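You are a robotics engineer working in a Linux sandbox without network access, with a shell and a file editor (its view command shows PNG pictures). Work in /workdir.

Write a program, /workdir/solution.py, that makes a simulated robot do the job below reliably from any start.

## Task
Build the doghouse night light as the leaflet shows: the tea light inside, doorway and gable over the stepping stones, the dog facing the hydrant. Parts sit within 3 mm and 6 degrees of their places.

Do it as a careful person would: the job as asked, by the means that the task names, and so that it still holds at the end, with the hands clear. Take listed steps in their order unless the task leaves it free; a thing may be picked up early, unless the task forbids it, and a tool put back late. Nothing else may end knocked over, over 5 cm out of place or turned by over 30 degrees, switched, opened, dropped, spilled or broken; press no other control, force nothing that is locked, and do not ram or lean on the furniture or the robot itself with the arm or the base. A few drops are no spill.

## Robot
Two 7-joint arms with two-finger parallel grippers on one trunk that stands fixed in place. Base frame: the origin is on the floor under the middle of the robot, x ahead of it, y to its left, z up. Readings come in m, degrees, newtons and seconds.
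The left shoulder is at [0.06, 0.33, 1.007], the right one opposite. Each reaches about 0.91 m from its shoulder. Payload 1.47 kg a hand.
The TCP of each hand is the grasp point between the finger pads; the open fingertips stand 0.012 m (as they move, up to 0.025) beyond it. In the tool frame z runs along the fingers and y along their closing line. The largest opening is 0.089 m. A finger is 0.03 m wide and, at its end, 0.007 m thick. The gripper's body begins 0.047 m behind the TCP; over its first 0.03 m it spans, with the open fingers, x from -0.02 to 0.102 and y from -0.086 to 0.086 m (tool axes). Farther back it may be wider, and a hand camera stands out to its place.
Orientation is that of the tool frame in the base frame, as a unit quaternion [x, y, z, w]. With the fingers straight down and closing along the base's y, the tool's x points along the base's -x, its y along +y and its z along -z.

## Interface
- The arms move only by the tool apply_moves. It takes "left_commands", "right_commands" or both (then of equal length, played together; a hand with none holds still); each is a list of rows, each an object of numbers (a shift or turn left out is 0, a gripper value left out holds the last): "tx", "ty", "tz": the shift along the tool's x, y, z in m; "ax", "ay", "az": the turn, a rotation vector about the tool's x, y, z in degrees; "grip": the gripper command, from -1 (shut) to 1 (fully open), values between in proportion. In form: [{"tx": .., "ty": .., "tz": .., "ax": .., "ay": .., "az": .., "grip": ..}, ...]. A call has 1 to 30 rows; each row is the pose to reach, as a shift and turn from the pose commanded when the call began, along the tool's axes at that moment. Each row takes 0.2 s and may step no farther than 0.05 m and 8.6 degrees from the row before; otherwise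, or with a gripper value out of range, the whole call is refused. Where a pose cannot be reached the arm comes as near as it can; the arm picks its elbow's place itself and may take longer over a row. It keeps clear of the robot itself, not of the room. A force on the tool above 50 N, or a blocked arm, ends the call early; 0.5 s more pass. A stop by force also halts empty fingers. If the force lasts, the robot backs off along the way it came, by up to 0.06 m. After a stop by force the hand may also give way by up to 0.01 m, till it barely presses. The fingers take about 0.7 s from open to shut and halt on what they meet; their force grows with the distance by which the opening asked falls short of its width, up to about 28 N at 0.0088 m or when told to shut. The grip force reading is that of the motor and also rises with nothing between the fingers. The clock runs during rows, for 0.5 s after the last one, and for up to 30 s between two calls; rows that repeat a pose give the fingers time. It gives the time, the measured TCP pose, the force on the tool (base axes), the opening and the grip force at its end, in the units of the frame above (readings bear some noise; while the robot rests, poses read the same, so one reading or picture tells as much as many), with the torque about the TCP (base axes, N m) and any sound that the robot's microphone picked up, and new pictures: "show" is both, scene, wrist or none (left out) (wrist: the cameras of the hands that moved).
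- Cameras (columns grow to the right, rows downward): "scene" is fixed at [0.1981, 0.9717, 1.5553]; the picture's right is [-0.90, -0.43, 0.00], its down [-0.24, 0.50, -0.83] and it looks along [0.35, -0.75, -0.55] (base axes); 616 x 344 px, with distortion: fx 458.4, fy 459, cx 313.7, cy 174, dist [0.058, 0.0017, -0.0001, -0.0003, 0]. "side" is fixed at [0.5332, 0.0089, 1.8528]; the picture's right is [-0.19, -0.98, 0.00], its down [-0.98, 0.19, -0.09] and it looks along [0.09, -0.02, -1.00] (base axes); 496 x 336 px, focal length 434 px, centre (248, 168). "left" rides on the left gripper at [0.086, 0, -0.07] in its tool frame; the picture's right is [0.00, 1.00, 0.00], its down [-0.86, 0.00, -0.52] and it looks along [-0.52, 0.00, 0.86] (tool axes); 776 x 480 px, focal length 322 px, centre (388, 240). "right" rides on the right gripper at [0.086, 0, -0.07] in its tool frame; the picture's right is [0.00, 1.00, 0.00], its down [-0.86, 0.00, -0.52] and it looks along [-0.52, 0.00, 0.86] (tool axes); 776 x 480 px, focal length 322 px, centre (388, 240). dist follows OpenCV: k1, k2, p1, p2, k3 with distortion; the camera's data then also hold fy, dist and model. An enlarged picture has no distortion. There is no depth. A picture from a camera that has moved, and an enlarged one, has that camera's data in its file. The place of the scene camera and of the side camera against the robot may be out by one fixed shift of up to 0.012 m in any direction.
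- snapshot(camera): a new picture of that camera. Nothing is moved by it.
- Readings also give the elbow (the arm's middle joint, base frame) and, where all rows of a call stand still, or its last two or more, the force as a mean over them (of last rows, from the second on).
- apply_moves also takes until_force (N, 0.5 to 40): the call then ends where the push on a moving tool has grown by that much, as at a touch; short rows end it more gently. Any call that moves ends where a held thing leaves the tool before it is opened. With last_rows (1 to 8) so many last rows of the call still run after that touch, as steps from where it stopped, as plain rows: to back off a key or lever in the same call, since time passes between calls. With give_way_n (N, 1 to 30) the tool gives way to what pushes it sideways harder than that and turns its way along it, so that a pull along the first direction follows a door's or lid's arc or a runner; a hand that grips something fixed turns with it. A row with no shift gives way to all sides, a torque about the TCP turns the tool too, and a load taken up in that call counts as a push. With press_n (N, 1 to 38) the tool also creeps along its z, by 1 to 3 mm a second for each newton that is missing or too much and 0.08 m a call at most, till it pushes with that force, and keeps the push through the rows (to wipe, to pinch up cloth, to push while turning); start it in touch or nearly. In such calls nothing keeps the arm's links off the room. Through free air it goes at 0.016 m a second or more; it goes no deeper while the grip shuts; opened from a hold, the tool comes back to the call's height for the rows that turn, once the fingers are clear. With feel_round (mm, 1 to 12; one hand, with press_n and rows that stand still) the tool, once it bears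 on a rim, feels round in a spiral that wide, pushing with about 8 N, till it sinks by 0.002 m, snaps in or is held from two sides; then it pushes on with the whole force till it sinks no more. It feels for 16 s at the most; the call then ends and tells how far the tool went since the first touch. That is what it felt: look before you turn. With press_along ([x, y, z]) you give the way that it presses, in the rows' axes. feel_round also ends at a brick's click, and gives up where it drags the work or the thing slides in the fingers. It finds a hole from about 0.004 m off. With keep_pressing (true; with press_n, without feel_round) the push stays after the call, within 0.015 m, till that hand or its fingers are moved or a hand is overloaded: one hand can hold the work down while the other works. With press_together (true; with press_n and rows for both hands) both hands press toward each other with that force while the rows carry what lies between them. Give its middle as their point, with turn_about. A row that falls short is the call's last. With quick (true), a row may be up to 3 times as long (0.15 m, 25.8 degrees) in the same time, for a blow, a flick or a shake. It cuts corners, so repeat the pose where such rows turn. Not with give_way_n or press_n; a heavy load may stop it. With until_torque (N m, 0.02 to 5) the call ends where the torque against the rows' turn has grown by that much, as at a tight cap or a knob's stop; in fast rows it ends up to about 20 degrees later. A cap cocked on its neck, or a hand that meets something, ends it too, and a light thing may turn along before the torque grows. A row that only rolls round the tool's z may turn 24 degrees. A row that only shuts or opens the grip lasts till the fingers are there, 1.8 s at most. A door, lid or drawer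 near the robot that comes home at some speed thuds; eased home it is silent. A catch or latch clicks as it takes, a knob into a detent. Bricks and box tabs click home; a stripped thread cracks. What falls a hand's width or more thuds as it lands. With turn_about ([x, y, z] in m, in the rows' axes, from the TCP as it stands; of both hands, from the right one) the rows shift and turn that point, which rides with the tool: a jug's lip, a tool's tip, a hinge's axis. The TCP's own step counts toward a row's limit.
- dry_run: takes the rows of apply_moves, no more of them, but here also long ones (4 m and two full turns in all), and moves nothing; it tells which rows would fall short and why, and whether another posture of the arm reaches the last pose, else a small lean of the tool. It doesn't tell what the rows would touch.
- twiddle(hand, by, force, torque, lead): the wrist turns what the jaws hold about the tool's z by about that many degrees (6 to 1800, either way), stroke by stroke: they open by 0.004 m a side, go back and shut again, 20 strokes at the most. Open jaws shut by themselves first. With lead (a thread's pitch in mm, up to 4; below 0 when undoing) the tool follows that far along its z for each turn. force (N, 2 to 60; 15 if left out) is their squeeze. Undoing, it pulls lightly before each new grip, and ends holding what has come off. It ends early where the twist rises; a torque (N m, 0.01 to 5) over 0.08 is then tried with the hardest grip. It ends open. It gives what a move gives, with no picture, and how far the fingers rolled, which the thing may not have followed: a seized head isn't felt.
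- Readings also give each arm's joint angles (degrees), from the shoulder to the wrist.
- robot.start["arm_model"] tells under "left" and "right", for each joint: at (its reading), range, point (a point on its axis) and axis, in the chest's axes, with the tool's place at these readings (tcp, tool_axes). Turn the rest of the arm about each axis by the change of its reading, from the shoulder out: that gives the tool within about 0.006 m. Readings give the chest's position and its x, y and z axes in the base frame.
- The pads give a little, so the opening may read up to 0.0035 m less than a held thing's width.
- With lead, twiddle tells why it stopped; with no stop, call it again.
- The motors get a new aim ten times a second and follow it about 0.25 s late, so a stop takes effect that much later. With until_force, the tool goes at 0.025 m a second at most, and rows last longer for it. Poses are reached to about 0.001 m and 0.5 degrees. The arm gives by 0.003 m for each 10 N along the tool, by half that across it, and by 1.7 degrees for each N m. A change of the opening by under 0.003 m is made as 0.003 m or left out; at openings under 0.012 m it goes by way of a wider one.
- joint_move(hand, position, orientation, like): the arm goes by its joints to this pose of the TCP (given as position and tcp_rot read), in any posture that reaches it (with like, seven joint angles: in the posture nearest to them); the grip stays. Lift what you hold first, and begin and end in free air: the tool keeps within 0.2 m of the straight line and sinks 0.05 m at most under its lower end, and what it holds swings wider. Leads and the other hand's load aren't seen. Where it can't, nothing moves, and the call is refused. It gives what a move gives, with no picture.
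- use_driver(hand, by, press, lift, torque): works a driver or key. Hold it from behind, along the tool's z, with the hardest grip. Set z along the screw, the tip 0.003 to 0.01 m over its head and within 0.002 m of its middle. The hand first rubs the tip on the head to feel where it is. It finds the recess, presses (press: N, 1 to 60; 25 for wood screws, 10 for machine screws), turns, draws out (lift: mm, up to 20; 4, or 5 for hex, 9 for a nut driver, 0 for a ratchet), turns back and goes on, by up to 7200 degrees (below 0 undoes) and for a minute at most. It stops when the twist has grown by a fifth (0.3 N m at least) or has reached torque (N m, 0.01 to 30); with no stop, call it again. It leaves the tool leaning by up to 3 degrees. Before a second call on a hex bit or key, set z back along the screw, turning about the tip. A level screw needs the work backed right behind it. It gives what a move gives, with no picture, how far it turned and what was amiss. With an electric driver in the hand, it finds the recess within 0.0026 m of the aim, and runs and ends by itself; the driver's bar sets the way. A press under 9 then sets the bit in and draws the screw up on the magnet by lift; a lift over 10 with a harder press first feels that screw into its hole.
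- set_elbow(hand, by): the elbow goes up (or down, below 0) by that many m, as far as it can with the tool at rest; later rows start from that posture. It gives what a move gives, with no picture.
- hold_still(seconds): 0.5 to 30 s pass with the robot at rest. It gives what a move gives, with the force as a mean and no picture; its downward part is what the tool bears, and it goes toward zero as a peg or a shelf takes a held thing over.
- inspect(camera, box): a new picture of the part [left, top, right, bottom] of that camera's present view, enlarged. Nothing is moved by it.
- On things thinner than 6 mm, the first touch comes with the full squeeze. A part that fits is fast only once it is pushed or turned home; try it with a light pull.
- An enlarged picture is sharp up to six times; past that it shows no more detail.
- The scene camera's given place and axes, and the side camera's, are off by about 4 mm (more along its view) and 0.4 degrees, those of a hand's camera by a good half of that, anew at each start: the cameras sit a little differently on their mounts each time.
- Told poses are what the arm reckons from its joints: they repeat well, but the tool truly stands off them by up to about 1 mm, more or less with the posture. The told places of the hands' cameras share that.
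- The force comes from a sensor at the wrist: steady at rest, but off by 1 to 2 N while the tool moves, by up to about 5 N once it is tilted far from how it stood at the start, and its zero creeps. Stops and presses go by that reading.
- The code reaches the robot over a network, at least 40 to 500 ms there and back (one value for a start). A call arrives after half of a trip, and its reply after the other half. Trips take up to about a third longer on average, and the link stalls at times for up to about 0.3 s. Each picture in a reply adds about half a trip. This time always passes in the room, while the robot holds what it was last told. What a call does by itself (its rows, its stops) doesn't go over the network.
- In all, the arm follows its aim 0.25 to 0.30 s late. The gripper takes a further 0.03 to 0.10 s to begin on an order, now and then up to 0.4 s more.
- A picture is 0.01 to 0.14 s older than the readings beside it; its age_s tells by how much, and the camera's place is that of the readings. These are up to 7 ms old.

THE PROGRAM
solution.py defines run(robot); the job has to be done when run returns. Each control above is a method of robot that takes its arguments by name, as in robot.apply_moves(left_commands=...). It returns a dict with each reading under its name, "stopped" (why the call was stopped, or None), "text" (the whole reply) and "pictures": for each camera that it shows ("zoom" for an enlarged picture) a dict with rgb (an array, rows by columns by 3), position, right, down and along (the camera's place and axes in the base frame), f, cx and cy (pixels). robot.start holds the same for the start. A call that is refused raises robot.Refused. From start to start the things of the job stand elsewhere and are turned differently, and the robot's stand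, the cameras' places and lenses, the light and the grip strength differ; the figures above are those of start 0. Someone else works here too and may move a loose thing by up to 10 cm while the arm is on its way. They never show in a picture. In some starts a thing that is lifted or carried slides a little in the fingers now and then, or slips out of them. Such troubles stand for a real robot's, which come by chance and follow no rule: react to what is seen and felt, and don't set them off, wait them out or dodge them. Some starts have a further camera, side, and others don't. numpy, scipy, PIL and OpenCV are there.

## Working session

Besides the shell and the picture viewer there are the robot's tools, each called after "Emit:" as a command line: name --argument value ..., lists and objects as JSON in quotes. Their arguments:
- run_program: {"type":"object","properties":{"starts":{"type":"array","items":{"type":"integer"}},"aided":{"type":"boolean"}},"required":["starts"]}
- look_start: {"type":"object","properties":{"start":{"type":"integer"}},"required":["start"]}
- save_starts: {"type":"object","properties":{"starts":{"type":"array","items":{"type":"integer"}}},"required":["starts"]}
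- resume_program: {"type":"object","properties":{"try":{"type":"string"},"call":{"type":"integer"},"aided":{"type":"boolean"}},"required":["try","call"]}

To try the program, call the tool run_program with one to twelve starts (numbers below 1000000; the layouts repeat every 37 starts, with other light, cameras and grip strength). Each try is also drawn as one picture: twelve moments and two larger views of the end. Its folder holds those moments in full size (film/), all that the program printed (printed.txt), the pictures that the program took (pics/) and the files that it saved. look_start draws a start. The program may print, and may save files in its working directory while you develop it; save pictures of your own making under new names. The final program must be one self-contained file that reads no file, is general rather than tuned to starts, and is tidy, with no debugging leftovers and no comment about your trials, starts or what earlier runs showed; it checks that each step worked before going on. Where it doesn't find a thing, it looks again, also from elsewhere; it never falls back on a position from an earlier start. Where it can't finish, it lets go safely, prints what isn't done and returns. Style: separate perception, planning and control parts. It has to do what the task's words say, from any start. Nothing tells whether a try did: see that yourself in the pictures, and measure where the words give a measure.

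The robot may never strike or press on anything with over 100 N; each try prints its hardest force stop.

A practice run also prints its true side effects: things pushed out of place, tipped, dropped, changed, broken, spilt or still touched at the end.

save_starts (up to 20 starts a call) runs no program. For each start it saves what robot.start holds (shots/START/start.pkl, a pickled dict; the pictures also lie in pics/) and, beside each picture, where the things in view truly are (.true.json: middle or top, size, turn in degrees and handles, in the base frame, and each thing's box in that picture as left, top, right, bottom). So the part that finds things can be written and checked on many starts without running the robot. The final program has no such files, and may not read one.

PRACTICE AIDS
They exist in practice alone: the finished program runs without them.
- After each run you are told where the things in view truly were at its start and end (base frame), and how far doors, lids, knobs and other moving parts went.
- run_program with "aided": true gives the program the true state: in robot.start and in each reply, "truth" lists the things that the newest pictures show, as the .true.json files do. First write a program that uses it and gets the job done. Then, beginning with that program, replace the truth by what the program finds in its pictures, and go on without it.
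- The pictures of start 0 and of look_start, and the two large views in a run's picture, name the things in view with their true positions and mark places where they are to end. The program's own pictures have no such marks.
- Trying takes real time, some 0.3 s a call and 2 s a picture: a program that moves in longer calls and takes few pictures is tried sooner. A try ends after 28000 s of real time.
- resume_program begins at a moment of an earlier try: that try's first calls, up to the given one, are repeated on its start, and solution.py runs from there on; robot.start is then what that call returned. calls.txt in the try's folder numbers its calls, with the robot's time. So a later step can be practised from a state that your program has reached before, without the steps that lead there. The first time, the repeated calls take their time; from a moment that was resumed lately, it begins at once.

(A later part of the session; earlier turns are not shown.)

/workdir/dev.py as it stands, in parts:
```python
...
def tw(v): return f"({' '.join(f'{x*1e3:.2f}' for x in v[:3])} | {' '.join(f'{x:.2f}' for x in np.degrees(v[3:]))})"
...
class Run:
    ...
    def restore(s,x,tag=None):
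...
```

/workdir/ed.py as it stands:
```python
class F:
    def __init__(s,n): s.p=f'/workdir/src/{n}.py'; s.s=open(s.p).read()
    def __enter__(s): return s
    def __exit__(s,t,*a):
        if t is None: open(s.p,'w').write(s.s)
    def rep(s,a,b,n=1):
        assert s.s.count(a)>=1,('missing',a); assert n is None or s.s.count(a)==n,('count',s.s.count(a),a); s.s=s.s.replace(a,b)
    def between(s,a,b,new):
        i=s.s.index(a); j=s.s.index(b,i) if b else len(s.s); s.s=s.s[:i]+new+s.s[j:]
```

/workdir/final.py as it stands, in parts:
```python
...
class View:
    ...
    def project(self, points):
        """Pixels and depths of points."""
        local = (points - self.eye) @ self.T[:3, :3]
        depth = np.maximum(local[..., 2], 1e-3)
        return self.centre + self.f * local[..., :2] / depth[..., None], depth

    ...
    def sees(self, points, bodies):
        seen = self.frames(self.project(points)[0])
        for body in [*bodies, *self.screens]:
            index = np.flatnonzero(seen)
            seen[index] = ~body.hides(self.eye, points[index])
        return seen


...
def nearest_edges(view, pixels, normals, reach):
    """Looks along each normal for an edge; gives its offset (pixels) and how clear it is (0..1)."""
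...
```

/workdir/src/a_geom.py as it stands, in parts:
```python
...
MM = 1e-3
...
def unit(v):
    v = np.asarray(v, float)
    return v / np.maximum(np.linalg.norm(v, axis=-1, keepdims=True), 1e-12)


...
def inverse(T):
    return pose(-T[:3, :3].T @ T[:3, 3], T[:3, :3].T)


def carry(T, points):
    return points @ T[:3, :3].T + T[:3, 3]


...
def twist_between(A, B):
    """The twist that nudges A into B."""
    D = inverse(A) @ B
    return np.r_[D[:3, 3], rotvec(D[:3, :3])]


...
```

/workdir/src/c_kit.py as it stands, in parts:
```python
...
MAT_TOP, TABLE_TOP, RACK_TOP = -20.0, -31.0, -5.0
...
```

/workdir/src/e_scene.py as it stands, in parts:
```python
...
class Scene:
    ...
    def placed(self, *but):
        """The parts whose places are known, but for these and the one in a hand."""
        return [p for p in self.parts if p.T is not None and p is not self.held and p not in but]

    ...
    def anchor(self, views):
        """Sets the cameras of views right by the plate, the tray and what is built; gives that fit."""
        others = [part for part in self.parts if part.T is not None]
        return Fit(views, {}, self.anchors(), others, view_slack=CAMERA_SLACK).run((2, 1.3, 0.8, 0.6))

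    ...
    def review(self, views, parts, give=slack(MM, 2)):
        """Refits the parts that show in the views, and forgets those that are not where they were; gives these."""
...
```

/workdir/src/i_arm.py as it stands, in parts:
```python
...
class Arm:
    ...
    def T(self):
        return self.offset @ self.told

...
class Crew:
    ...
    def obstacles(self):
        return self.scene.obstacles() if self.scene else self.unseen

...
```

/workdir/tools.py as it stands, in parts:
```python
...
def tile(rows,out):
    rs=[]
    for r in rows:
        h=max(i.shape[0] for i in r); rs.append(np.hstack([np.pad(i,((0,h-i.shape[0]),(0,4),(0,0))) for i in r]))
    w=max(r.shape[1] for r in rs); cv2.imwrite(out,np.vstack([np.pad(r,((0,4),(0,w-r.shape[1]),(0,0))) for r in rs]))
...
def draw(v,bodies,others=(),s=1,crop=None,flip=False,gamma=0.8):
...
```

```bash
cd /workdir && cat src/j_build.py
```

```text
# ======================================================================
# Control: looking for the parts
# ======================================================================

STEEP, ANY, OBLIQUE = (74, 86), (50, 62, 74, 86), (30, 42, 54)

# Stretches of the table (mm on the tray), the arm that looks at each, and from how many sides.
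SURVEY = [(((-200, 220), (100, 490)), 0, 3), (((-200, 160), (-160, 140)), 0, 2),
          (((-200, 220), (-380, -40)), 1, 4), (((-200, 220), (-560, -260)), 1, 3)]
TABLE = (-205, 265), (-580, 520)
SEARCH_HEIGHTS = (-20, -5, 12)
SEARCH_ORDER = [ROOF, TEA_LIGHT, TREE, HYDRANT, DOG, BONE, DOORWAY, WALL, FENCE, HOUSE_POST, FENCE_POST]


def around(centre, across, up=0.0):
    """The corners of a box round a point."""
    return centre + box(across, across, up)


class Scout:
    """Moves the cameras about until the places of all parts are known."""

    def __init__(self, crew):
        self.crew = crew
        self.last_eyes = collections.defaultdict(list)

    @property
    def scene(self):
        return self.crew.scene

    def begin(self):
        self.crew.scene = Scene(self.find_plate())
        views = self.survey()
        for arm, (twist, cast) in zip(self.crew.arms, map(self.scene.calibrate(views).get, ("left", "right"))):
            arm.mount, arm.cast = twist, cast
        self.scene.search_all(views, self.scene.grid(*TABLE, SEARCH_HEIGHTS, 5), self.missing())
        self.scene.clutter = find_clutter(self.scene.evidence(views), self.scene.tray)

    def find_plate(self):
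        for y in (0.0, 0.15, -0.15):
            points = np.array([(x, y + dy, PLATE_HEIGHT) for x in np.linspace(0.46, 0.74, 5)
                               for dy in np.linspace(-0.23, 0.25, 5)])
            for arm in self.crew.arms:
                plates = map(fit_plate, self.crew.pictures(points, 0.45, [(60, 75)], [arm]))
                plate = next(filter(None, plates), None)
                if plate:
                    return plate
        raise Trouble("the base plate is not in sight")

    def fresh_pictures(self, topic, *wishes, **options):
        """Views from other sides than the last time that this topic was looked at."""
        views = self.crew.pictures(*wishes, earlier=self.last_eyes[topic], **options)
        self.last_eyes[topic] = [view.eye for view in views[1:]]
        return views

    def survey(self):
        views = []
        for stretch, index, count in SURVEY:
            points = self.scene.grid(*stretch, [RACK_TOP], 60)
            views += self.fresh_pictures(stretch, points, 0.4, [STEEP] + [ANY] * (count - 1), [self.crew.arms[index]])
        return views

    def missing(self):
        return sorted((p for p in self.scene.parts if p.T is None), key=lambda p: SEARCH_ORDER.index(p.kind))

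    def update(self, kind):
        """Looks for parts that have gone missing, or that are needed now, and studies those only glimpsed."""
        def wanted():
            needed = not any(part.kind is kind for part in self.scene.loose())
            return [part for part in self.missing() if not part.sought or (needed and part.kind is kind)]

        for _ in range(2):
            for part in wanted():
                if part.T is None and part.last_seen is not None:
                    self.search_near(part)
            if wanted():
                self.search_table()
            for part in self.missing():
                part.sought = True
            for part in self.scene.loose():
                if not part.studied:
                    self.study(part)
            if all(part.sought for part in self.missing()):
                return

    def search_near(self, part):
        x, y, _ = carry(inverse(self.scene.tray.T), carry(part.last_seen, part.shape.middle)) / MM
        stretch = [np.clip((c - 135, c + 135), *limits) for c, limits in zip((x, y), TABLE)]
        views = self.fresh_pictures(part, self.scene.grid(*stretch, [RACK_TOP], 45), 0.3, [STEEP, ANY, ANY])
        self.scene.anchor(views)
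        self.scene.search_all(views, self.scene.grid(*stretch, SEARCH_HEIGHTS, 4), self.missing())

    def search_table(self):
        views = self.survey()
        self.scene.anchor(views)
        self.scene.review(views, self.scene.loose())
        self.scene.search_all(views, self.scene.grid(*TABLE, (*SEARCH_HEIGHTS, 40, 80), 5), self.missing())

    def study(self, part):
        points = carry(part.T, part.shape.skin_point[::1 + len(part.shape.skin_point) // 40])
        points = np.vstack([points, part.middle + 0.03 * Z])
        window = around(part.middle, part.shape.radius + 0.025, part.shape.radius)
        views = self.fresh_pictures(part, points, 0.22, [(62, 74, 86), OBLIQUE], window=window, through=[part])
        self.scene.study(views, part)

    def audit(self):
        """Looks over the plate and all that is built on it."""
        points = self.scene.grid((-80, 45), (-125, 45), [0, 50], 30)
        window = self.scene.grid((-110, 80), (-160, 85), [-20, 120], 120)
        self.scene.audit(self.fresh_pictures("plate", points, 0.3, [STEEP, OBLIQUE, OBLIQUE], window=window,
                                             through=list(self.scene.built.values())))


# ======================================================================
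# Control: building
# ======================================================================

TOUCH = 5.0
ATTEMPTS = 16
SIDESTEPS = np.array([(0, 0), (0, 0), (0.3, 0.6), (-0.3, -0.6), (-1, 1), (1, -1)]) * MM


class Builder:
    def __init__(self, robot):
        self.crew = Crew(robot)
        self.scout = Scout(self.crew)

    @property
    def scene(self):
        return self.crew.scene

    def open_seats(self):
        return [seat for seat in self.scene.seats if seat not in self.scene.built]

    def build(self):
        self.crew.unfold()
        self.scout.begin()
        for _ in range(3):
            for _ in range(2 * len(self.scene.seats)):
                if self.open_seats() and not self.fill(self.open_seats()[0]):
                    return
            self.scout.audit()
            if not self.open_seats():
                return

    def fill(self, seat):
        """Works on a seat till it is filled, and tells whether it is. After any trouble the plate is looked over."""
        doubt = False
        for _ in range(ATTEMPTS):
            try:
                self.scout.update(seat.kind)
                if doubt:
                    doubt = False
                    self.scout.audit()
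                    self.scout.update(seat.kind)
                if self.awaits_others(seat):
                    return True
                self.work_on(seat)
            except Trouble as trouble:
                print(f"{seat.kind.name}: {trouble}")
                doubt = True
                with contextlib.suppress(Trouble):
                    self.recover()
            if seat in self.scene.built:
                return True
        return False

    def awaits_others(self, seat):
        """Whether a step has to wait because something that it rests on, or shuts in, has come loose."""
        before = self.scene.seats[:self.scene.seats.index(seat)]
        return any(other.kind in NEEDS.get(seat.kind, ()) and other not in self.scene.built for other in before)

    def work_on(self, seat):
        """Makes one transfer toward filling a seat."""
        parts = [part for part in self.scene.loose() if part.kind is seat.kind]
        for part in parts:
            if seat.holds(part.T):
                self.scene.built[seat] = part
                return
        transfer = next_transfer(self.scene, self.crew.arms, parts, seat)
        if transfer is None:
            for part in parts:
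                part.studied = False
            raise Trouble("no way to get one to its place" if parts else "none is in sight")
        try:
            self.take(transfer)
            self.put(transfer)
        except Trouble:
            transfer.part.failures[transfer.manner] += transfer.part.T is not None
            raise

    def take(self, transfer):
        arm, part, grip, scene = transfer.arm, transfer.part, transfer.grip, self.scene
        depth, obstacles = scene.seat_of(part).depth, scene.obstacles(part)
        opening = finger_room(part.T @ grip.tool, grip.width, depth, obstacles)
        postures = postures_at(arm, part.T @ grip.tool, depth, obstacles)
        self.crew.spread(arm, opening)
        self.crew.bring(arm, part.T @ grip.tool @ shift(z=-STAND_OFF), postures[1], postures)

        view = arm.close_up(around(part.middle, part.shape.radius + 0.03, 0.02))
        scene.anchor([view])
        arm.trust(view)
        if scene.review([view], [p for p in scene.loose() if p.distance(part.middle[None])[0] < 0.06]):
            raise Trouble("something is not where it was")

        tool = part.T @ grip.tool
        stopped = arm.line(tool @ shift(z=-0.8 * STAND_OFF), until_force=6) or arm.line(tool, until_force=6)
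        if stopped and gap(arm.T, tool)[0] < 1.5 * MM:
            stopped = None
        scene.unbuild(part)
        if not stopped:
            arm.open_to(0.0)
        if stopped or not arm.holds(grip.width):
            arm.open_to(opening)
            arm.line(arm.T @ shift(z=-STAND_OFF), step=0.01)
            raise Trouble(stopped or "the jaws did not close on it")
        scene.held, arm.load, arm.grasp, arm.width = part, part, inverse(grip.tool), grip.width
        stopped = arm.line(moved(arm.T, (depth + 2 * HOVER) * Z), until_force=15)
        if stopped or not arm.holds(grip.width):
            raise Trouble(stopped or "it slipped out of the jaws")

    def put(self, transfer):
        arm, seat, scene = transfer.arm, transfer.seat, self.scene

        def tool(height, sidestep=(0, 0)):
            target = scene.true_pose(seat) @ shift(*sidestep)
            return moved(target, height * Z) @ transfer.symmetry @ inverse(arm.grasp)

        postures = postures_at(arm, tool(0), seat.depth, scene.obstacles())
        if postures is None:
            raise Trouble("the place is out of reach with this hold")
        self.crew.bring(arm, tool(seat.depth + 2 * HOVER), postures[2], postures)
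        eyes = []
        for attempt, sidestep in enumerate(SIDESTEPS):
            observer = self.post_observer(arm, seat, postures, eyes)
            for _ in range(3):
                self.sight(arm, observer, seat)
                level = moved(tool(0), (arm.T[2, 3] - tool(0)[2, 3]) * Z)
                distance, angle = gap(arm.T, level)
                if distance < 2.5 * MM and angle < 2.5:
                    break
                if not hand_clear(arm, tool(seat.depth + 1.5 * HOVER), scene.obstacles(), MM):
                    raise Trouble("no room for the hand with this hold")
                self.guarded(arm, tool(seat.depth + 1.5 * HOVER))
            room = release_room(tool(0), arm.width, seat.depth, scene.obstacles())
            if room is None:
                raise Trouble("no room for the fingers with this hold")
            short, opening = room
            depth = max(seat.depth - short, 0)
            self.guarded(arm, tool(short + depth + 4 * MM, sidestep))
            height = self.lower(arm, depth, lambda height: tool(short + height, sidestep), TOUCH + attempt)
            if height < (2 if depth else 4) * MM:
                return self.release(arm, observer, seat, opening)
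            self.guarded(arm, moved(arm.T, (depth + 1.5 * HOVER - height) * Z), 20)
        raise Trouble("it does not go in")

    def lower(self, arm, depth, tool_at, force):
        """Lowers the held part till it bears; once it is in, it is pushed more firmly. Gives its height over the seat."""
        heights = np.r_[depth + np.arange(3, -4, -1) * MM, np.arange(depth - 5 * MM, -3.5 * MM, -2 * MM)]
        for push in (force, force + 6):
            arm.follow([tool_at(height) for height in heights], until_force=push)
            if not arm.holds(arm.width):
                raise Trouble("it slipped out of the jaws")
            height = arm.T[2, 3] - tool_at(0)[2, 3]
            if not 2 * MM < height < depth - 2.5 * MM:
                break
            heights = np.arange(height, -4 * MM, -1.5 * MM)
        return height

    def guarded(self, arm, goal, force=8):
        stopped = arm.line(goal, until_force=force)
        if stopped:
            raise Trouble(stopped)

    def post_observer(self, arm, seat, postures, eyes):
        """Has the other arm watch the held part and its seat, if it can."""
        part, mouth = arm.load, seat.T[:3, 3] + seat.depth * Z
        low = part.shape.skin_point[np.argsort(part.shape.skin_point @ part.T[2, :3])]
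        low = carry(part.T, low[:int(0.6 * len(low)):1 + len(low) // 40])
        points = np.vstack([low, around(mouth + 2 * MM * Z, 0.4 * part.shape.radius)[::2]])
        for distance in (0.24, 0.36):
            outlook = Outlook(points, distance, (25, 35, 45, 55), [arm.camera[:3, 3], *eyes], arm.T[:3, 1])
            observer = self.crew.aim(outlook, [self.crew.other(arm)], postures)
            if observer:
                eyes.append(observer.camera[:3, 3])
                return observer
        return None

    def watch(self, arm, observer, part, seat):
        """Views of a part at a seat by the arm's own camera and by the observer's."""
        window = np.vstack([carry(part.T, part.shape.corners), around(seat.T[:3, 3], 0.05)])
        views = [arm.close_up(window)]
        if observer:
            hand = [Body(hand_shape(arm.opening, as_screen), arm.T) for as_screen in (True, False)]
            views.append(observer.close_up(window, hand))
        return views

    def sight(self, arm, observer, seat):
        """Measures how the part sits in the hand, and how the hand stands to the seat."""
        views = self.watch(arm, observer, arm.load, seat)
        if not arm.holds(arm.width):
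            raise Trouble("it slipped out of the jaws")
        cameras = self.scene.anchor(views)
        if observer and seat in self.scene.seats and self.scene.follow_plate(views):
            cameras = self.scene.anchor(views)
        arm.trust(views[0])
        arm.load.T = arm.T @ arm.grasp
        if not self.scene.locate_held(views, cameras, arm.T, seat):
            raise Trouble("it does not show in the hand")
        arm.trust(views[0])
        arm.grasp = inverse(arm.T) @ arm.load.T

    def release(self, arm, observer, seat, opening):
        part = self.let_go(arm, opening)
        if seat.depth:
            if self.scene.check_seated(self.watch(arm, observer, part, seat), part, seat):
                if seat in self.scene.seats:
                    self.scene.built[seat] = part
            else:
                raise Trouble("it does not sit right")

    def let_go(self, arm, opening):
        part = arm.load
        self.scene.held = arm.load = None
        part.studied = False
        arm.open_to(max(opening, 13 * MM))
        arm.line(arm.T @ shift(z=-STAND_OFF), step=5 * MM, until_force=10)
        return part

    def recover(self):
        """Gets the hands empty and off whatever they have met."""
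        for arm in self.crew.arms:
            if arm.load and not arm.holds(arm.width):
                self.scene.forget(arm.load)
                self.scene.held = arm.load = None
            if arm.load:
                self.set_down(arm)

    def set_down(self, arm):
        """Puts what an arm holds into a rack or on the mat."""
        planner = Planner(self.scene, [arm], arm.load)
        for transfer in itertools.islice(planner.refuges(Grip(inverse(arm.grasp), arm.width)), 2):
            try:
                return self.put(transfer)
            except Trouble:
                if not arm.load or not arm.holds(arm.width):
                    return self.recover()
        for place in planner.resting_places(as_it_is=True):
            tool = moved(place.T, 0.035 * Z) @ inverse(arm.grasp)
            q, met = arm.chain.solve([tool])
            if met[0] and self.crew.travel(arm, tool, q[0]):
                break
        arm.line(moved(arm.T, (PLATE_HEIGHT - 0.05 - arm.load.bottom) * Z), step=3 * MM, until_force=3)
        self.let_go(arm, arm.width + 10 * MM)

    def finish(self):
        """Lets go of what is still held, and takes the hands away."""
        with contextlib.suppress(Trouble):
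            self.recover()
        for arm in self.crew.arms * 2:
            with contextlib.suppress(Trouble):
                self.crew.park(arm)


def run(robot):
    builder = Builder(robot)
    try:
        builder.build()
    except (Trouble, robot.Refused) as trouble:
        print(f"Stopped: {trouble}")
    builder.finish()
    undone = [seat.kind.name for seat in builder.open_seats()] if builder.scene else ["everything"]
    print("Not in place: " + ", ".join(undone) if undone else "The doghouse is built.")
```

```bash
cd /workdir && cat tmp/b2.py; echo ------; cat tmp/h1.py; echo ------; cat tmp/cal.py; echo -----; cat dev.py | head -120
```

```text
exec(open('/workdir/dev.py').read())
rows=[]
for name,call in (('014_start0',327),('014_start2',333)):
    R=Run(name); sc,vs,a=R.restore(call,'review'); v=vs[0]
    r=[draw(v,[sc.tray,*a[0]],sc.obstacles(),s=1.1)]; v.T=v.told; r.append(draw(v,[sc.tray,*a[0]],sc.obstacles(),s=1.1)); rows.append(r)
tile(rows,'tmp/o.png')
------
exec(open('/workdir/dev.py').read())
import sys,re
for name in sys.argv[1:]:
    R=Run(name); log=open(R.dir+'/log.txt').read()
    for x in R.snaps:
        if x['tag']!='locate_held': continue
        sc,vs,a=R.restore(x); tool,seat=a[1],a[2]
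        for v in vs: v.T=v.told
        cams=sc.anchor(vs); others=[p for p in sc.parts if p.T is not None]
        sup,ln=edge_support(vs,sc.plate,others); T0=sc.plate.T
        fp=len(vs)>1 and seat in sc.seats and sc.follow_plate(vs)
        if fp: cams=sc.anchor(vs)
        pre=sc.held.T; t=time.time(); r=sc.locate_held(vs,cams,tool,seat); t=time.time()-t
        old=re.search(rf"\[{x['call']} \d+s\]   held (\w+) d \((.*?)\) credit (\S+)",log); o=np.array(old[2].replace('|','').split(),float)
        d=twist_between(pre,sc.held.T); n=np.r_[d[:3]*1e3,np.degrees(d[3:])]
        if fp or np.abs(n-o)[:3].max()>0.7 or np.abs(n-o)[3:5].max()>1.5 or sup<0.62:
            print(name,x['call'],sc.held.kind.name,len(vs),f'plate {sup:.2f} {ln:.2f}',fp and tw(twist_between(T0,sc.plate.T)),'old',old[2],old[3],'new',tw(d),f'{sc.credit(vs,sc.held):.2f} {t:.1f}s',flush=True)
------
exec(open('/workdir/dev.py').read())
def plate_truth(n):
    t=[x for x in truth(n) if x['name']=='doorway wall'][0]; c=np.array(t['centre'])*1e3
    return np.array([c[0]-5-2.5,c[1]-150+2.5,771])
sets=[]
for d in sorted(glob.glob('/workdir/runs/01[34]*')):
    R=Run(os.path.basename(d)); n=int(d.split('start')[1]); x=next(x for x in R.snaps if x['tag']=='calibrate')
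    sets.append((n,lambda R=R,x=x:([R.view(v) for v in x['views']],x['plate'])))
def old(n):
    vs,K=survey_views(n)
    for v in vs:
        p=fit_plate(v)
        if p: return vs,p.T
for n in STARTS: sets.append((n,lambda n=n:old(n)))
import sys
for n,get in sets:
    vs,P=get(); sc=Scene(Body(S['plate'],P)); t=time.time(); r=sc.calibrate(vs)
    sup=[edge_support([v],sc.tray,sc.placed()+[sc.plate])[0] for v in vs]
    dev=[np.linalg.norm(twist_between(nudge(v.told,r[v.hand][0]),v.T)[:3])*1e3 for v in vs]
    print(n,'start',np.round(P[:3,3]*1e3-plate_truth(n),1),'->',np.round(sc.plate.T[:3,3]*1e3-plate_truth(n),1),'sup min %.2f mean %.2f dev max %.1f'%(min(sup),np.mean(sup),max(dev)),len(vs),{h:tw(v[0]) for h,v in sorted(r.items())},f'{time.time()-t:.0f}s',flush=True)
-----
exec(open('/workdir/tools.py').read())
import time,json,glob,os
for _f in ('e_find','e_scene','f_robot','g_motion','h_plan','i_arm'): exec(open(f'/workdir/src/{_f}.py').read())
def survey_views(n):
    d=load(f'/workdir/data/s{n}.pkl'); vs=[]
    for v in d['views']:
        pic=dict(v,rgb=cv2.imdecode(v['rgb'],1))
        w=View(pic,v['T'],v['side'],[Body(hand_shape(v['opening'],True),v['tool'])]); w.rec=v; vs.append(w)
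    return vs,d['K']
def truth(n):
    out=[]
    for f in glob.glob(f'/workdir/shots/{n%37}/pics/*.true.json'):
        j=json.load(open(f)); j=j if isinstance(j,list) else j['things']
        for t in j:
            if not any(t['name']==o['name'] and np.allclose(t['centre'],o['centre']) for o in out): out.append(t)
    return out
S=dict(plate=plate_shape(),tray=tray_shape(),post=post_shape(66,'bark'),wall=wall_shape(),door=doorway_shape(),fence=fence_shape(),bone=bone_shape())
def calibrated(n):
    vs,K=survey_views(n); c=load(f'/workdir/data/c{n}.pkl')
    for v,T in zip(vs,c['cams']): v.T=v.told=T
    return vs,Body(S['plate'],c['plate']),Body(S['tray'],c['tray']),[Body(S[k],T) for k,T in c['parts']]
S.update(fpost=post_shape(36,'wood'),roof=roof_shape(),dog=dog_shape(),tea=tea_light_shape(),hydrant=hydrant_shape(),tree=tree_shape(),leaflet=leaflet_shape())
STARTS=sorted(int(os.path.basename(f)[1:-4]) for f in glob.glob('/workdir/data/s*.pkl'))

from types import SimpleNamespace as NS
def fake_arms(n=0):
    r=NS(start=load(f'/workdir/shots/{n%37}/start.pkl')); arms=[Arm(r,'left'),Arm(r,'right')]
    for a in arms: a.q=a.home_q; a.told=a.home
    return arms
KN=dict(roof=ROOF,tea=TEA_LIGHT,tree=TREE,hydrant=HYDRANT,dog=DOG,fpost=FENCE_POST)
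def offline_scene(n):
    c=load(f'/workdir/data/c{n}.pkl'); sc=Scene(Body(S['plate'],c['plate'])); sc._fill_racks(); sc.leaflet=Body(S['leaflet'],load(f'/workdir/data/l{n}.pkl'))
    for k,T in load(f'/workdir/data/p{n}.pkl'): next(p for p in sc.parts if p.kind is KN[k] and p.T is None).put(T)
    return sc
exec(open('/workdir/src/j_build.py').read())
def tw(v): return f"({' '.join(f'{x*1e3:.2f}' for x in v[:3])} | {' '.join(f'{x:.2f}' for x in np.degrees(v[3:]))})"
def off_seat(seat, T): return min((twist_between(seat.T @ S_, T) for S_ in seat.kind.symmetries), key=lambda t: np.linalg.norm(t[3:]))
class Run:
    def __init__(s,name):
        s.dir=sorted(glob.glob(f'/workdir/runs/{name}*'))[-1] if not os.path.isdir(f'/workdir/runs/{name}') else f'/workdir/runs/{name}'
        s.rec=load(s.dir+('/rec2.pkl' if os.path.exists(s.dir+'/rec2.pkl') else '/rec.pkl')); s.snaps=s.rec['snaps']
        s.files=sorted(glob.glob(s.dir+'/pics/*zoom.png'),key=lambda f:int(f.split('/')[-1].split('_')[0]))
    def find(s,call,tag=None): return next(x for x in s.snaps if x['call']==call and tag in(None,x['tag']))
    def view(s,v):
        w=View(dict(v,rgb=cv2.imread(s.files[v['n']])[:,:,::-1].copy()),v['told'],v['side'],[Body(_hand_shape(*k),T) for k,T in v['screens'] if k],v['cast']); w.T=v['T']; w.info=v; return w
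    def restore(s,x,tag=None):
        if not isinstance(x,dict): x=s.find(x,tag)
        sc=Scene(Body(S['plate'],x['plate'])); sc.tray.T=sc.table.T=x['tray']
        if x['leaflet'] is not None: sc.leaflet=Body(S['leaflet'],x['leaflet'])
        for p,(T,st,ls) in zip(sc.parts,x['parts']): p.T,p.studied,p.last_seen=T,st,ls
        sc.held=None if x['held'] is None else sc.parts[x['held']]; sc.built={sc.seats[a]:sc.parts[b] for a,b in x['built'].items()}
        def dec(a):
            return {'part':lambda:sc.parts[a[1]],'seat':lambda:(sc.seats+sc.racks)[a[1]],'place':lambda:Seat(sc.parts[a[1]].kind,sc.tray,a[2],0.0),'list':lambda:[dec(b) for b in a[1]],'points':lambda:a[1:],'raw':lambda:a[1]}[a[0]]()
        return sc,[s.view(v) for v in x['views']],[dec(a) for a in x['args']]
def crop(v,b,bodies,others,size=300,k=1.25):
    s=size/2/(b.shape.radius*k*v.f/v.project(b.middle)[1]); s=min(s,4); p=(v.project(b.middle)[0]*s).astype(int); h=size//2
    im=np.pad(draw(v,bodies,others,s=s),((h,h),(h,h),(0,0))); p=np.clip(p,0,np.array(im.shape[1::-1])-size); return im[p[1]:p[1]+size,p[0]:p[0]+size]
```

```bash
cd /workdir && export OMP_NUM_THREADS=1 && cat > tmp/anch.py <<'E'
exec(open('/workdir/dev.py').read())
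import sys
# for the pickup views: camera correction found by anchoring, and how far racked parts then move
for name in sys.argv[1:]:
    R=Run(name); out=[]
    for x in R.snaps:
        if x['tag']!='review' or len(x['views'])!=1: continue
        sc,vs,a=R.restore(x); v=vs[0]; v.T=v.told
        sc.anchor([v]); parts=a[0]
        if not parts: continue
        p=min(parts,key=lambda p:np.linalg.norm(p.middle-v.info['tool'][:3,3])); T=p.T
        e=carry(v.T@inverse(v.told),p.middle)-p.middle
        sc.review([v],[p])
        out.append((p.kind.name,np.linalg.norm(e)*1e3,np.nan if p.T is None else np.linalg.norm(p.middle-carry(T,p.shape.middle))*1e3))
    print(name,' '.join(f'{k[:2]}{k.split()[-1][0]}:{a:.1f}/{b:.1f}' for k,a,b in out),flush=True)
E
ls runs | tail -12; time python3 tmp/anch.py 014_start0 014_start2 014_start6 014_start15
python3 - <<'E'
from ed import F
with F('c_kit') as f:
    f.rep("height = (MAT_TOP, RACK_TOP)","height = (MAT_TOP + 0.25, RACK_TOP)")
E
echo; time python3 tmp/anch.py 014_start0 014_start2 014_start6 014_start15
```

```text
012_start30
012_start31
012_start9
013_start1
014_start0
014_start1
014_start15
014_start2
014_start25
014_start3
014_start4
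014_start6
014_start0 tel:0.7/0.6 hop:0.3/0.2 hop:0.6/0.6 hop:0.8/0.8 hop:0.9/0.4 wiw:2.0/0.6 wiw:0.7/1.2 wiw:1.9/0.3 dow:2.1/0.2 fep:0.6/0.3 fep:3.4/1.5 pif:0.4/0.5 pif:1.4/0.5 pif:1.8/0.2 ror:0.3/0.3 bos:1.9/0.8 bos:2.1/0.4 bos:0.9/0.9 trt:4.0/0.0 dod:3.2/3.4 hyh:0.6/0.4
014_start2 tel:2.1/1.0 hop:2.0/1.3 hop:2.2/0.8 hop:3.2/0.6 hop:2.8/0.8 wiw:0.7/0.9 wiw:0.5/1.2 wiw:0.8/0.9 dow:1.1/0.3 fep:0.6/0.6 fep:1.4/1.2 pif:1.3/0.4 pif:0.8/0.3 pif:1.1/0.3 ror:2.8/0.7 bos:0.8/0.8 trt:1.8/1.5 dod:0.8/0.6 dod:0.7/0.2 hyh:1.7/0.4
014_start6 tel:0.9/1.4 hop:1.5/0.8 hop:0.9/0.9 hop:1.5/1.0 hop:1.6/1.2 wiw:1.1/0.2 wiw:1.1/0.8 wiw:2.0/0.9 dow:2.5/0.3 fep:0.6/0.4 fep:1.5/1.4 pif:1.6/0.4 pif:1.4/0.4 pif:1.8/0.2 ror:0.7/0.7 bos:1.6/0.9 trt:0.5/0.9 dod:1.0/0.8 hyh:1.8/0.3
014_start15 tel:1.5/1.6 hop:1.7/1.4 hop:2.0/1.8 hop:2.0/1.4 hop:2.1/1.2 wiw:1.1/0.0 wiw:1.3/0.3 wiw:1.4/0.0 dow:2.5/0.2 fep:1.0/2.0 fep:0.6/0.0 fep:1.4/0.2 pif:2.0/0.3 pif:1.6/0.5 pif:1.9/0.2 ror:1.9/0.4 bos:1.5/1.0 trt:1.6/0.0 dod:1.0/0.9 hyh:2.7/1.4

014_start0 tel:0.6/0.6 hop:0.4/0.3 hop:1.0/0.6 hop:0.8/0.7 hop:0.6/0.4 wiw:2.0/0.5 wiw:0.4/1.3 wiw:1.9/0.3 dow:2.1/0.2 fep:0.6/0.3 fep:3.4/1.7 pif:0.4/0.5 pif:1.4/0.5 pif:1.8/0.3 ror:0.3/0.3 bos:1.6/0.9 bos:2.2/0.4 bos:0.9/0.9 trt:4.0/0.0 dod:3.4/3.5 hyh:0.6/0.2
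014_start2 tel:2.2/1.0 hop:2.0/1.3 hop:2.2/0.8 hop:2.9/0.9 hop:2.9/0.6 wiw:0.8/0.9 wiw:0.5/1.2 wiw:0.7/0.9 dow:1.1/0.2 fep:0.6/0.5 fep:1.4/1.2 pif:1.3/0.4 pif:0.7/0.4 pif:1.2/0.3 ror:3.6/4.4 bos:0.8/0.8 trt:1.8/1.5 dod:0.8/0.6 dod:0.6/0.2 hyh:1.7/0.4
014_start6 tel:0.9/1.5 hop:1.4/0.8 hop:1.0/1.0 hop:1.6/0.9 hop:1.6/1.1 wiw:1.0/0.1 wiw:1.2/0.3 wiw:1.8/0.8 dow:2.5/0.3 fep:0.6/0.4 fep:1.5/1.4 pif:1.7/0.4 pif:1.5/0.4 pif:1.8/0.3 ror:0.7/0.6 bos:1.8/0.7 trt:0.5/0.9 dod:1.0/1.3 hyh:1.8/0.3
014_start15 tel:1.5/1.6 hop:1.7/1.4 hop:2.0/1.8 hop:2.0/1.4 hop:2.1/1.2 wiw:1.1/0.0 wiw:1.2/0.3 wiw:1.5/0.0 dow:2.5/0.2 fep:2.1/2.1 fep:0.6/0.0 fep:1.4/0.2 pif:2.2/0.4 pif:1.7/0.5 pif:1.9/0.3 ror:1.9/0.4 bos:1.9/0.8 trt:1.5/0.0 dod:0.7/1.3 hyh:2.7/1.4
real	0m17.411s
user	0m16.715s
sys	0m0.434s

real	0m17.754s
user	0m17.297s
sys	0m0.282s
```

```bash
cd /workdir && export OMP_NUM_THREADS=1 && grep -n -A6 "TAKE bone" runs/014_start0/log.txt runs/014_start2/log.txt | cut -c1-220 | head -50; cat > tmp/b2.py <<'E'
exec(open('/workdir/dev.py').read())
rows=[]
for name,call in (('014_start0',327),('014_start2',333)):
    R=Run(name); sc,vs,a=R.restore(call,'review'); v=vs[0]
    print(tw(twist_between(v.told,v.T)))
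    r=[draw(v,[sc.tray,*a[0]],sc.obstacles(),s=1.1)]; v.T=v.told; sc.anchor([v]); print(tw(twist_between(v.told,v.T))); r.append(draw(v,[sc.tray,*a[0]],sc.obstacles(),s=1.1)); rows.append(r)
tile(rows,'tmp/o.png')
E
python3 tmp/b2.py
```

```text
runs/014_start0/log.txt:179:[324 841s] TAKE bone sign left at [-85, 340, 1] w12 lean 0/0 cost 2.8 -> seat [-2, 3, 119]
runs/014_start0/log.txt-180-[325 844s]    cmd left 1 {} open 25.9 gf 0.1 F [0.9 0.  0. ] None
runs/014_start0/log.txt-181-[326 847s]    sweep left off 0.7mm 0.4deg dq 33 [-33.  19.  33. 119. -14.  46.  98.]
runs/014_start0/log.txt-182-[327 847s]   review [('bone sign', '(-0.32 0.34 -0.69 | -0.07 0.86 -0.21) 0.68')] cam (0.61 1.30 1.29 | 0.01 -0.07 -0.02)
runs/014_start0/log.txt-183-[330 854s]    cmd left 1 {} open 11.9 gf 28.2 F [-0.1  0.4  0.8] None
runs/014_start0/log.txt-184-[332 862s]    park right
runs/014_start0/log.txt-185-[333 866s]    sweep left off 1.4mm 0.4deg dq 30 [ 13.  47.  30.  56. -22.  82. 128.]
--
runs/014_start0/log.txt:220:[396 1049s] TAKE bone sign left at [-1, 116, 9] w12 lean 40/45 cost 13.9 -> mat [-61, -218, 8]
runs/014_start0/log.txt-221-[397 1053s]    cmd left 1 {} open 26.5 gf 0.1 F [-0.3 -0.1  0.4] None
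runs/014_start0/log.txt-222-[399 1062s]    sweep right off 3.4mm 0.6deg dq 23 [  3. -31. -19. 136. -13.  59.  11.]
runs/014_start0/log.txt-223-[399 1062s]    park right
runs/014_start0/log.txt-224-[400 1066s]    sweep left off 2.0mm 0.2deg dq 15 [ 17.  32. -15. 105.  63.  54.  60.]
runs/014_start0/log.txt-225-[401 1066s]   review [('bone sign', '(-0.57 -0.16 0.28 | -0.41 4.21 -0.07) 0.90')] cam (0.18 -1.60 -1.37 | 0.01 0.03 0.08)
runs/014_start0/log.txt-226-[404 1073s]    cmd left 1 {} open 11.9 gf 27.9 F [ 0.  -0.2  0.5] None
--
runs/014_start0/log.txt:234:[422 1119s] TAKE bone sign right at [-59, -220, 7] w12 lean 45/45 cost 7.3 -> seat [-2, 3, 119]
runs/014_start0/log.txt-235-[423 1122s]    cmd right 1 {} open 25.7 gf 0.1 F [ 0.3 -0.3  1.2] None
runs/014_start0/log.txt-236-[425 1126s]   review [('bone sign', '(0.56 -0.35 0.67 | 0.57 -1.99 0.22) 0.86')] cam (0.40 -0.70 -0.82 | -0.15 -0.03 0.03)
runs/014_start0/log.txt-237-[428 1132s]    cmd right 1 {} open 11.9 gf 27.8 F [ 0.7 -0.5  0.9] None
runs/014_start0/log.txt-238-[434 1148s]   held True d (0.42 -0.20 1.42 | -0.13 1.87 0.65) credit 0.73 cams ['(-0.27 -2.21 0.39 | -0.03 0.03 0.03)', '(0.18 -1.87 -3.08 | -0.08 -0.03 0.10)'] 0.3s
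runs/014_start0/log.txt-239-[437 1151s]   held True d (0.26 0.15 0.32 | -0.16 0.52 0.48) credit 0.73 cams ['(-0.29 -1.85 0.55 | -0.02 0.07 0.03)', '(0.19 -1.87 -3.18 | -0.08 -0.04 0.10)'] 0.3s
runs/014_start0/log.txt-240-[439 1158s]    cmd right 13 {'until_force': 5.0} False F [-0.4 -0.9  5.5] None
--
runs/014_start2/log.txt:160:[330 806s] TAKE bone sign left at [-85, 340, 1] w12 lean 0/0 cost 2.8 -> seat [-2, 3, 119]
runs/014_start2/log.txt-161-[331 809s]    cmd left 1 {} open 26.1 gf 0.1 F [0.2 0.1 0.3] None
runs/014_start2/log.txt-162-[333 813s]   review [('bone sign', '(-0.41 0.17 -0.69 | -0.30 0.51 -0.28) 0.84')] cam (0.74 -0.36 0.23 | -0.03 0.01 0.02)
runs/014_start2/log.txt-163-[336 819s]    cmd left 1 {} open 12.0 gf 27.8 F [-0.4  0.1  0.1] None
runs/014_start2/log.txt-164-[338 827s]    sweep right off 1.1mm 0.2deg dq 43 [ 23. -36. -34. 136. -26.  62.  21.]
runs/014_start2/log.txt-165-[338 827s]    park right
runs/014_start2/log.txt-166-[339 831s]    sweep left off 1.6mm 0.5deg dq 1 [ 28.  26.  -1.  84.   1.  69. 116.]
(0.61 1.30 1.29 | 0.01 -0.07 -0.02)
(0.50 -1.21 -0.56 | 0.07 -0.02 0.03)
(0.74 -0.36 0.23 | -0.03 0.01 0.02)
(0.64 -0.27 0.08 | -0.01 0.05 0.06)
```

View /workdir/tmp/o.png

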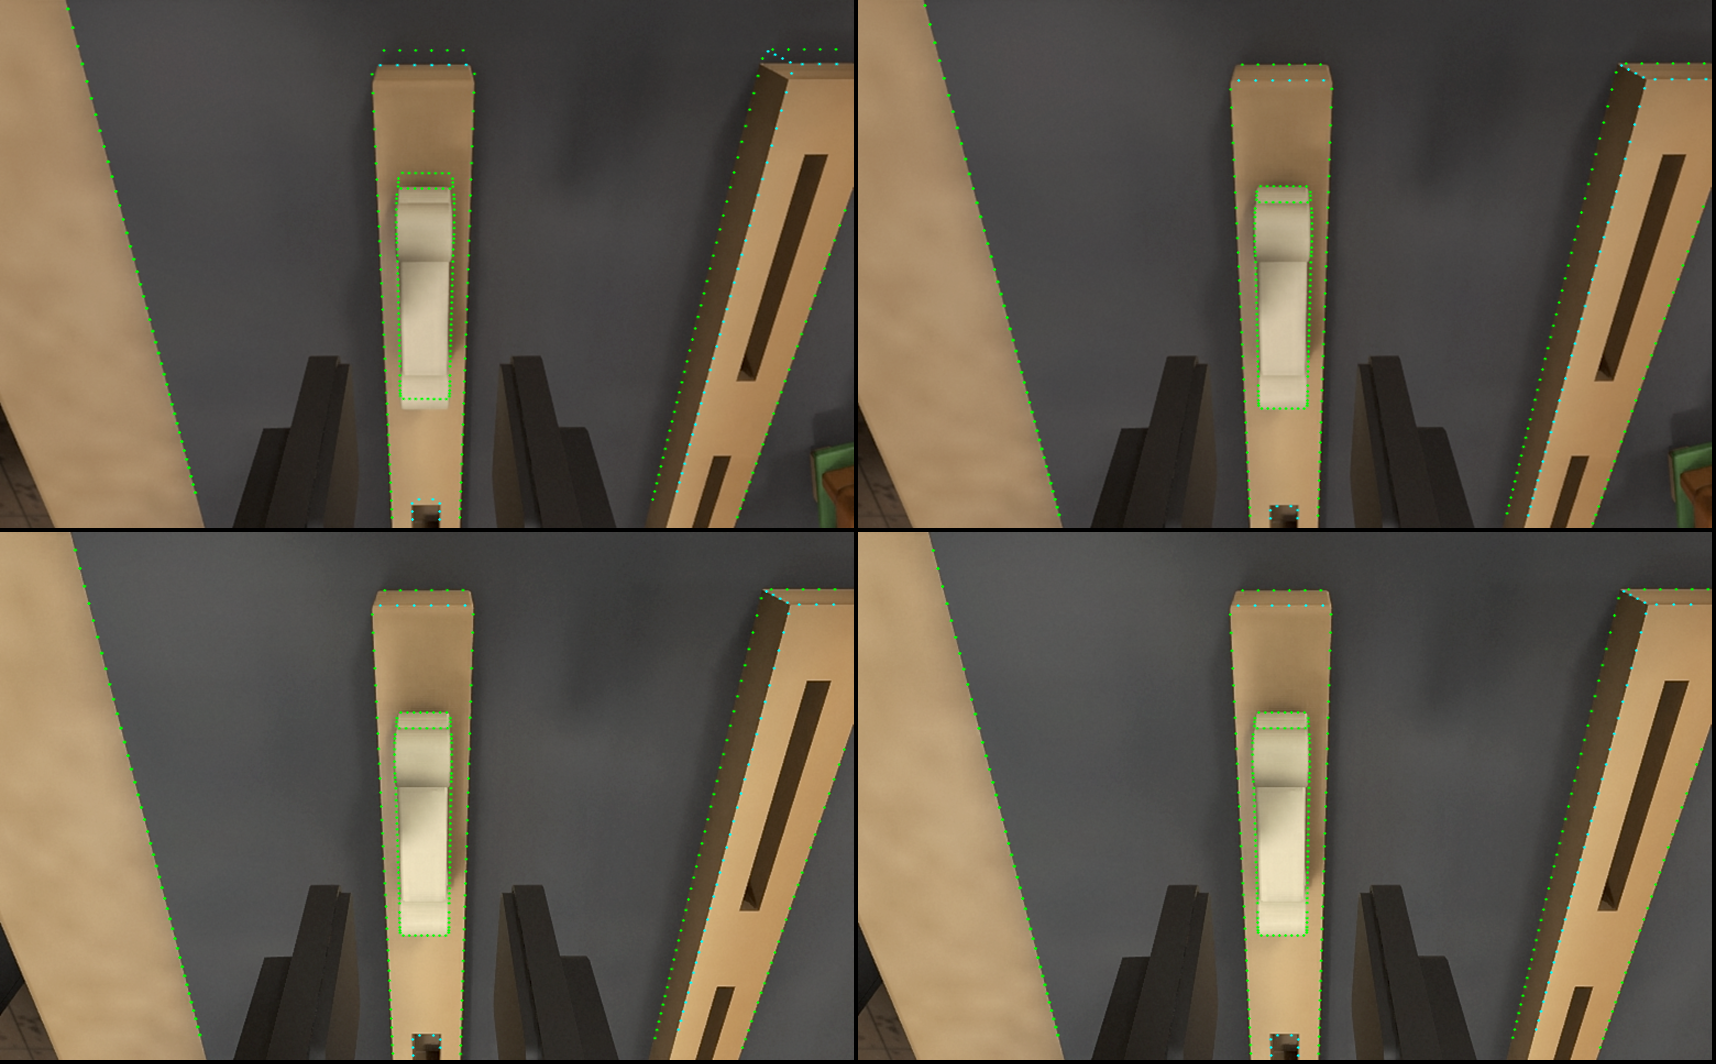

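```bash
cd /workdir && export OMP_NUM_THREADS=1 && cat > tmp/rack.py <<'E'
exec(open('/workdir/dev.py').read())
# residuals (mm) of tray edges, by line, over many anchored views
acc=collections.defaultdict(list)
def lines():
    L={}
    for x in (90,5,-85):
        for s in (-1,1):
            L[f'rack{x} side{s} top']=((x+s*11,115,-5),(x+s*11,380,-5),np.array([s,0,0]))
            L[f'rack{x} side{s} foot']=((x+s*11,115,-20),(x+s*11,380,-20),np.array([s,0,0]))
        for y,s in ((105,-1),(390,1)):
            L[f'rack{x} end{s} top']=((x-8,y,-5),(x+8,y,-5),np.array([0,s,0]))
    for x,y in ((90,150),(90,245),(90,340),(5,150),(5,245),(5,340),(-85,150)):
        for s in (-1,1):
            L[f'slot{x},{y} side{s}']=((x+s*2.9,y-28,-5),(x+s*2.9,y+28,-5),np.array([s,0,0]))
            L[f'slot{x},{y} end{s}']=((x-1.5,y+s*33,-5),(x+1.5,y+s*33,-5),np.array([0,s,0]))
    return L
L=lines()
for name in ('014_start0','014_start2','014_start6','014_start15'):
    R=Run(name)
    for x in R.snaps:
        if x['tag'] not in('review','study'): continue
        sc,vs,a=R.restore(x)
        if len(vs)>2: continue
        for v in vs: v.T=v.told
        sc.anchor(vs)
        for v in vs:
            for k,(p,q,n) in L.items():
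                pts=carry(sc.tray.T,np.linspace(p,q,20)*MM); n=sc.tray.T[:3,:3]@n
                ok=v.sees(pts+0.4*MM*Z+(0.3*MM*n if 'foot' in k else 0),[sc.tray,*sc.placed()])
                if ok.sum()<10: continue
                pts=pts[ok]; px,d=v.project(pts); t=unit(v.project(pts+0.1*MM*unit(np.subtract(q,p))@sc.tray.T[:3,:3].T)[0]-px); nn=t[:,::-1]*(1,-1)
                gain=np.sum((v.project(pts+0.1*MM*n)[0]-px)*nn,1)*10
                if np.abs(gain).mean()<2: continue
                off,cl=nearest_edges(v,px,nn,0.9*np.abs(gain).mean())
                if np.median(cl)>0.4: acc[k].append(np.median(off/gain))
for k in L:
    if acc[k]: print(f'{k:28s} n{len(acc[k]):3d} {np.median(acc[k]):6.2f} sd {np.std(acc[k]):.2f}')
E
python3 tmp/rack.py
```

```text
rack90 side-1 top            n 21   0.14 sd 0.13
rack90 side-1 foot           n  8  -0.03 sd 0.05
rack90 side1 top             n 20   0.13 sd 0.08
rack90 side1 foot            n  2  -0.04 sd 0.03
rack90 end-1 top             n  9  -0.06 sd 0.19
rack90 end1 top              n  8   0.06 sd 0.04
rack5 side-1 top             n 12   0.10 sd 0.08
rack5 side-1 foot            n  6  -0.03 sd 0.05
rack5 side1 top              n 21   0.05 sd 0.09
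rack5 side1 foot             n 12  -0.04 sd 0.03
rack5 end-1 top              n  7  -0.20 sd 0.22
rack5 end1 top               n 10   0.04 sd 0.10
rack-85 side-1 top           n  8   0.02 sd 0.06
rack-85 side1 top            n 12   0.07 sd 0.03
rack-85 side1 foot           n  8  -0.17 sd 0.04
rack-85 end-1 top            n  6  -0.50 sd 0.25
rack-85 end1 top             n  8  -0.03 sd 0.12
slot90,150 side-1            n 15  -0.28 sd 0.09
slot90,150 end-1             n 11  -0.08 sd 0.21
slot90,150 side1             n 16  -0.26 sd 0.15
slot90,150 end1              n 15   0.08 sd 0.32
slot90,245 side-1            n 13  -0.32 sd 0.09
slot90,245 end-1             n 13   0.04 sd 0.46
slot90,245 side1             n 16  -0.35 sd 0.19
slot90,245 end1              n 13  -0.07 sd 0.36
slot90,340 side-1            n  8  -0.31 sd 0.15
slot90,340 end-1             n 11   0.24 sd 0.39
slot90,340 side1             n 11  -0.31 sd 0.22
slot90,340 end1              n  9   0.02 sd 0.43
slot5,150 side-1             n 18  -0.25 sd 0.11
slot5,150 end-1              n  7  -0.28 sd 0.15
slot5,150 side1              n 21  -0.28 sd 0.09
slot5,150 end1               n 18   0.43 sd 0.40
slot5,245 side-1             n 10  -0.31 sd 0.17
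slot5,245 end-1              n 11  -0.02 sd 0.18
slot5,245 side1              n 21  -0.25 sd 0.16
slot5,245 end1               n 14  -0.07 sd 0.43
slot5,340 side-1             n  5  -0.38 sd 0.11
slot5,340 end-1              n  9   0.25 sd 0.52
slot5,340 side1              n 14  -0.32 sd 0.15
slot5,340 end1               n 10  -0.60 sd 0.35
slot-85,150 side-1           n  7  -0.22 sd 0.08
slot-85,150 side1            n 11   0.11 sd 0.26
slot-85,150 end1             n 13   0.05 sd 0.19
```

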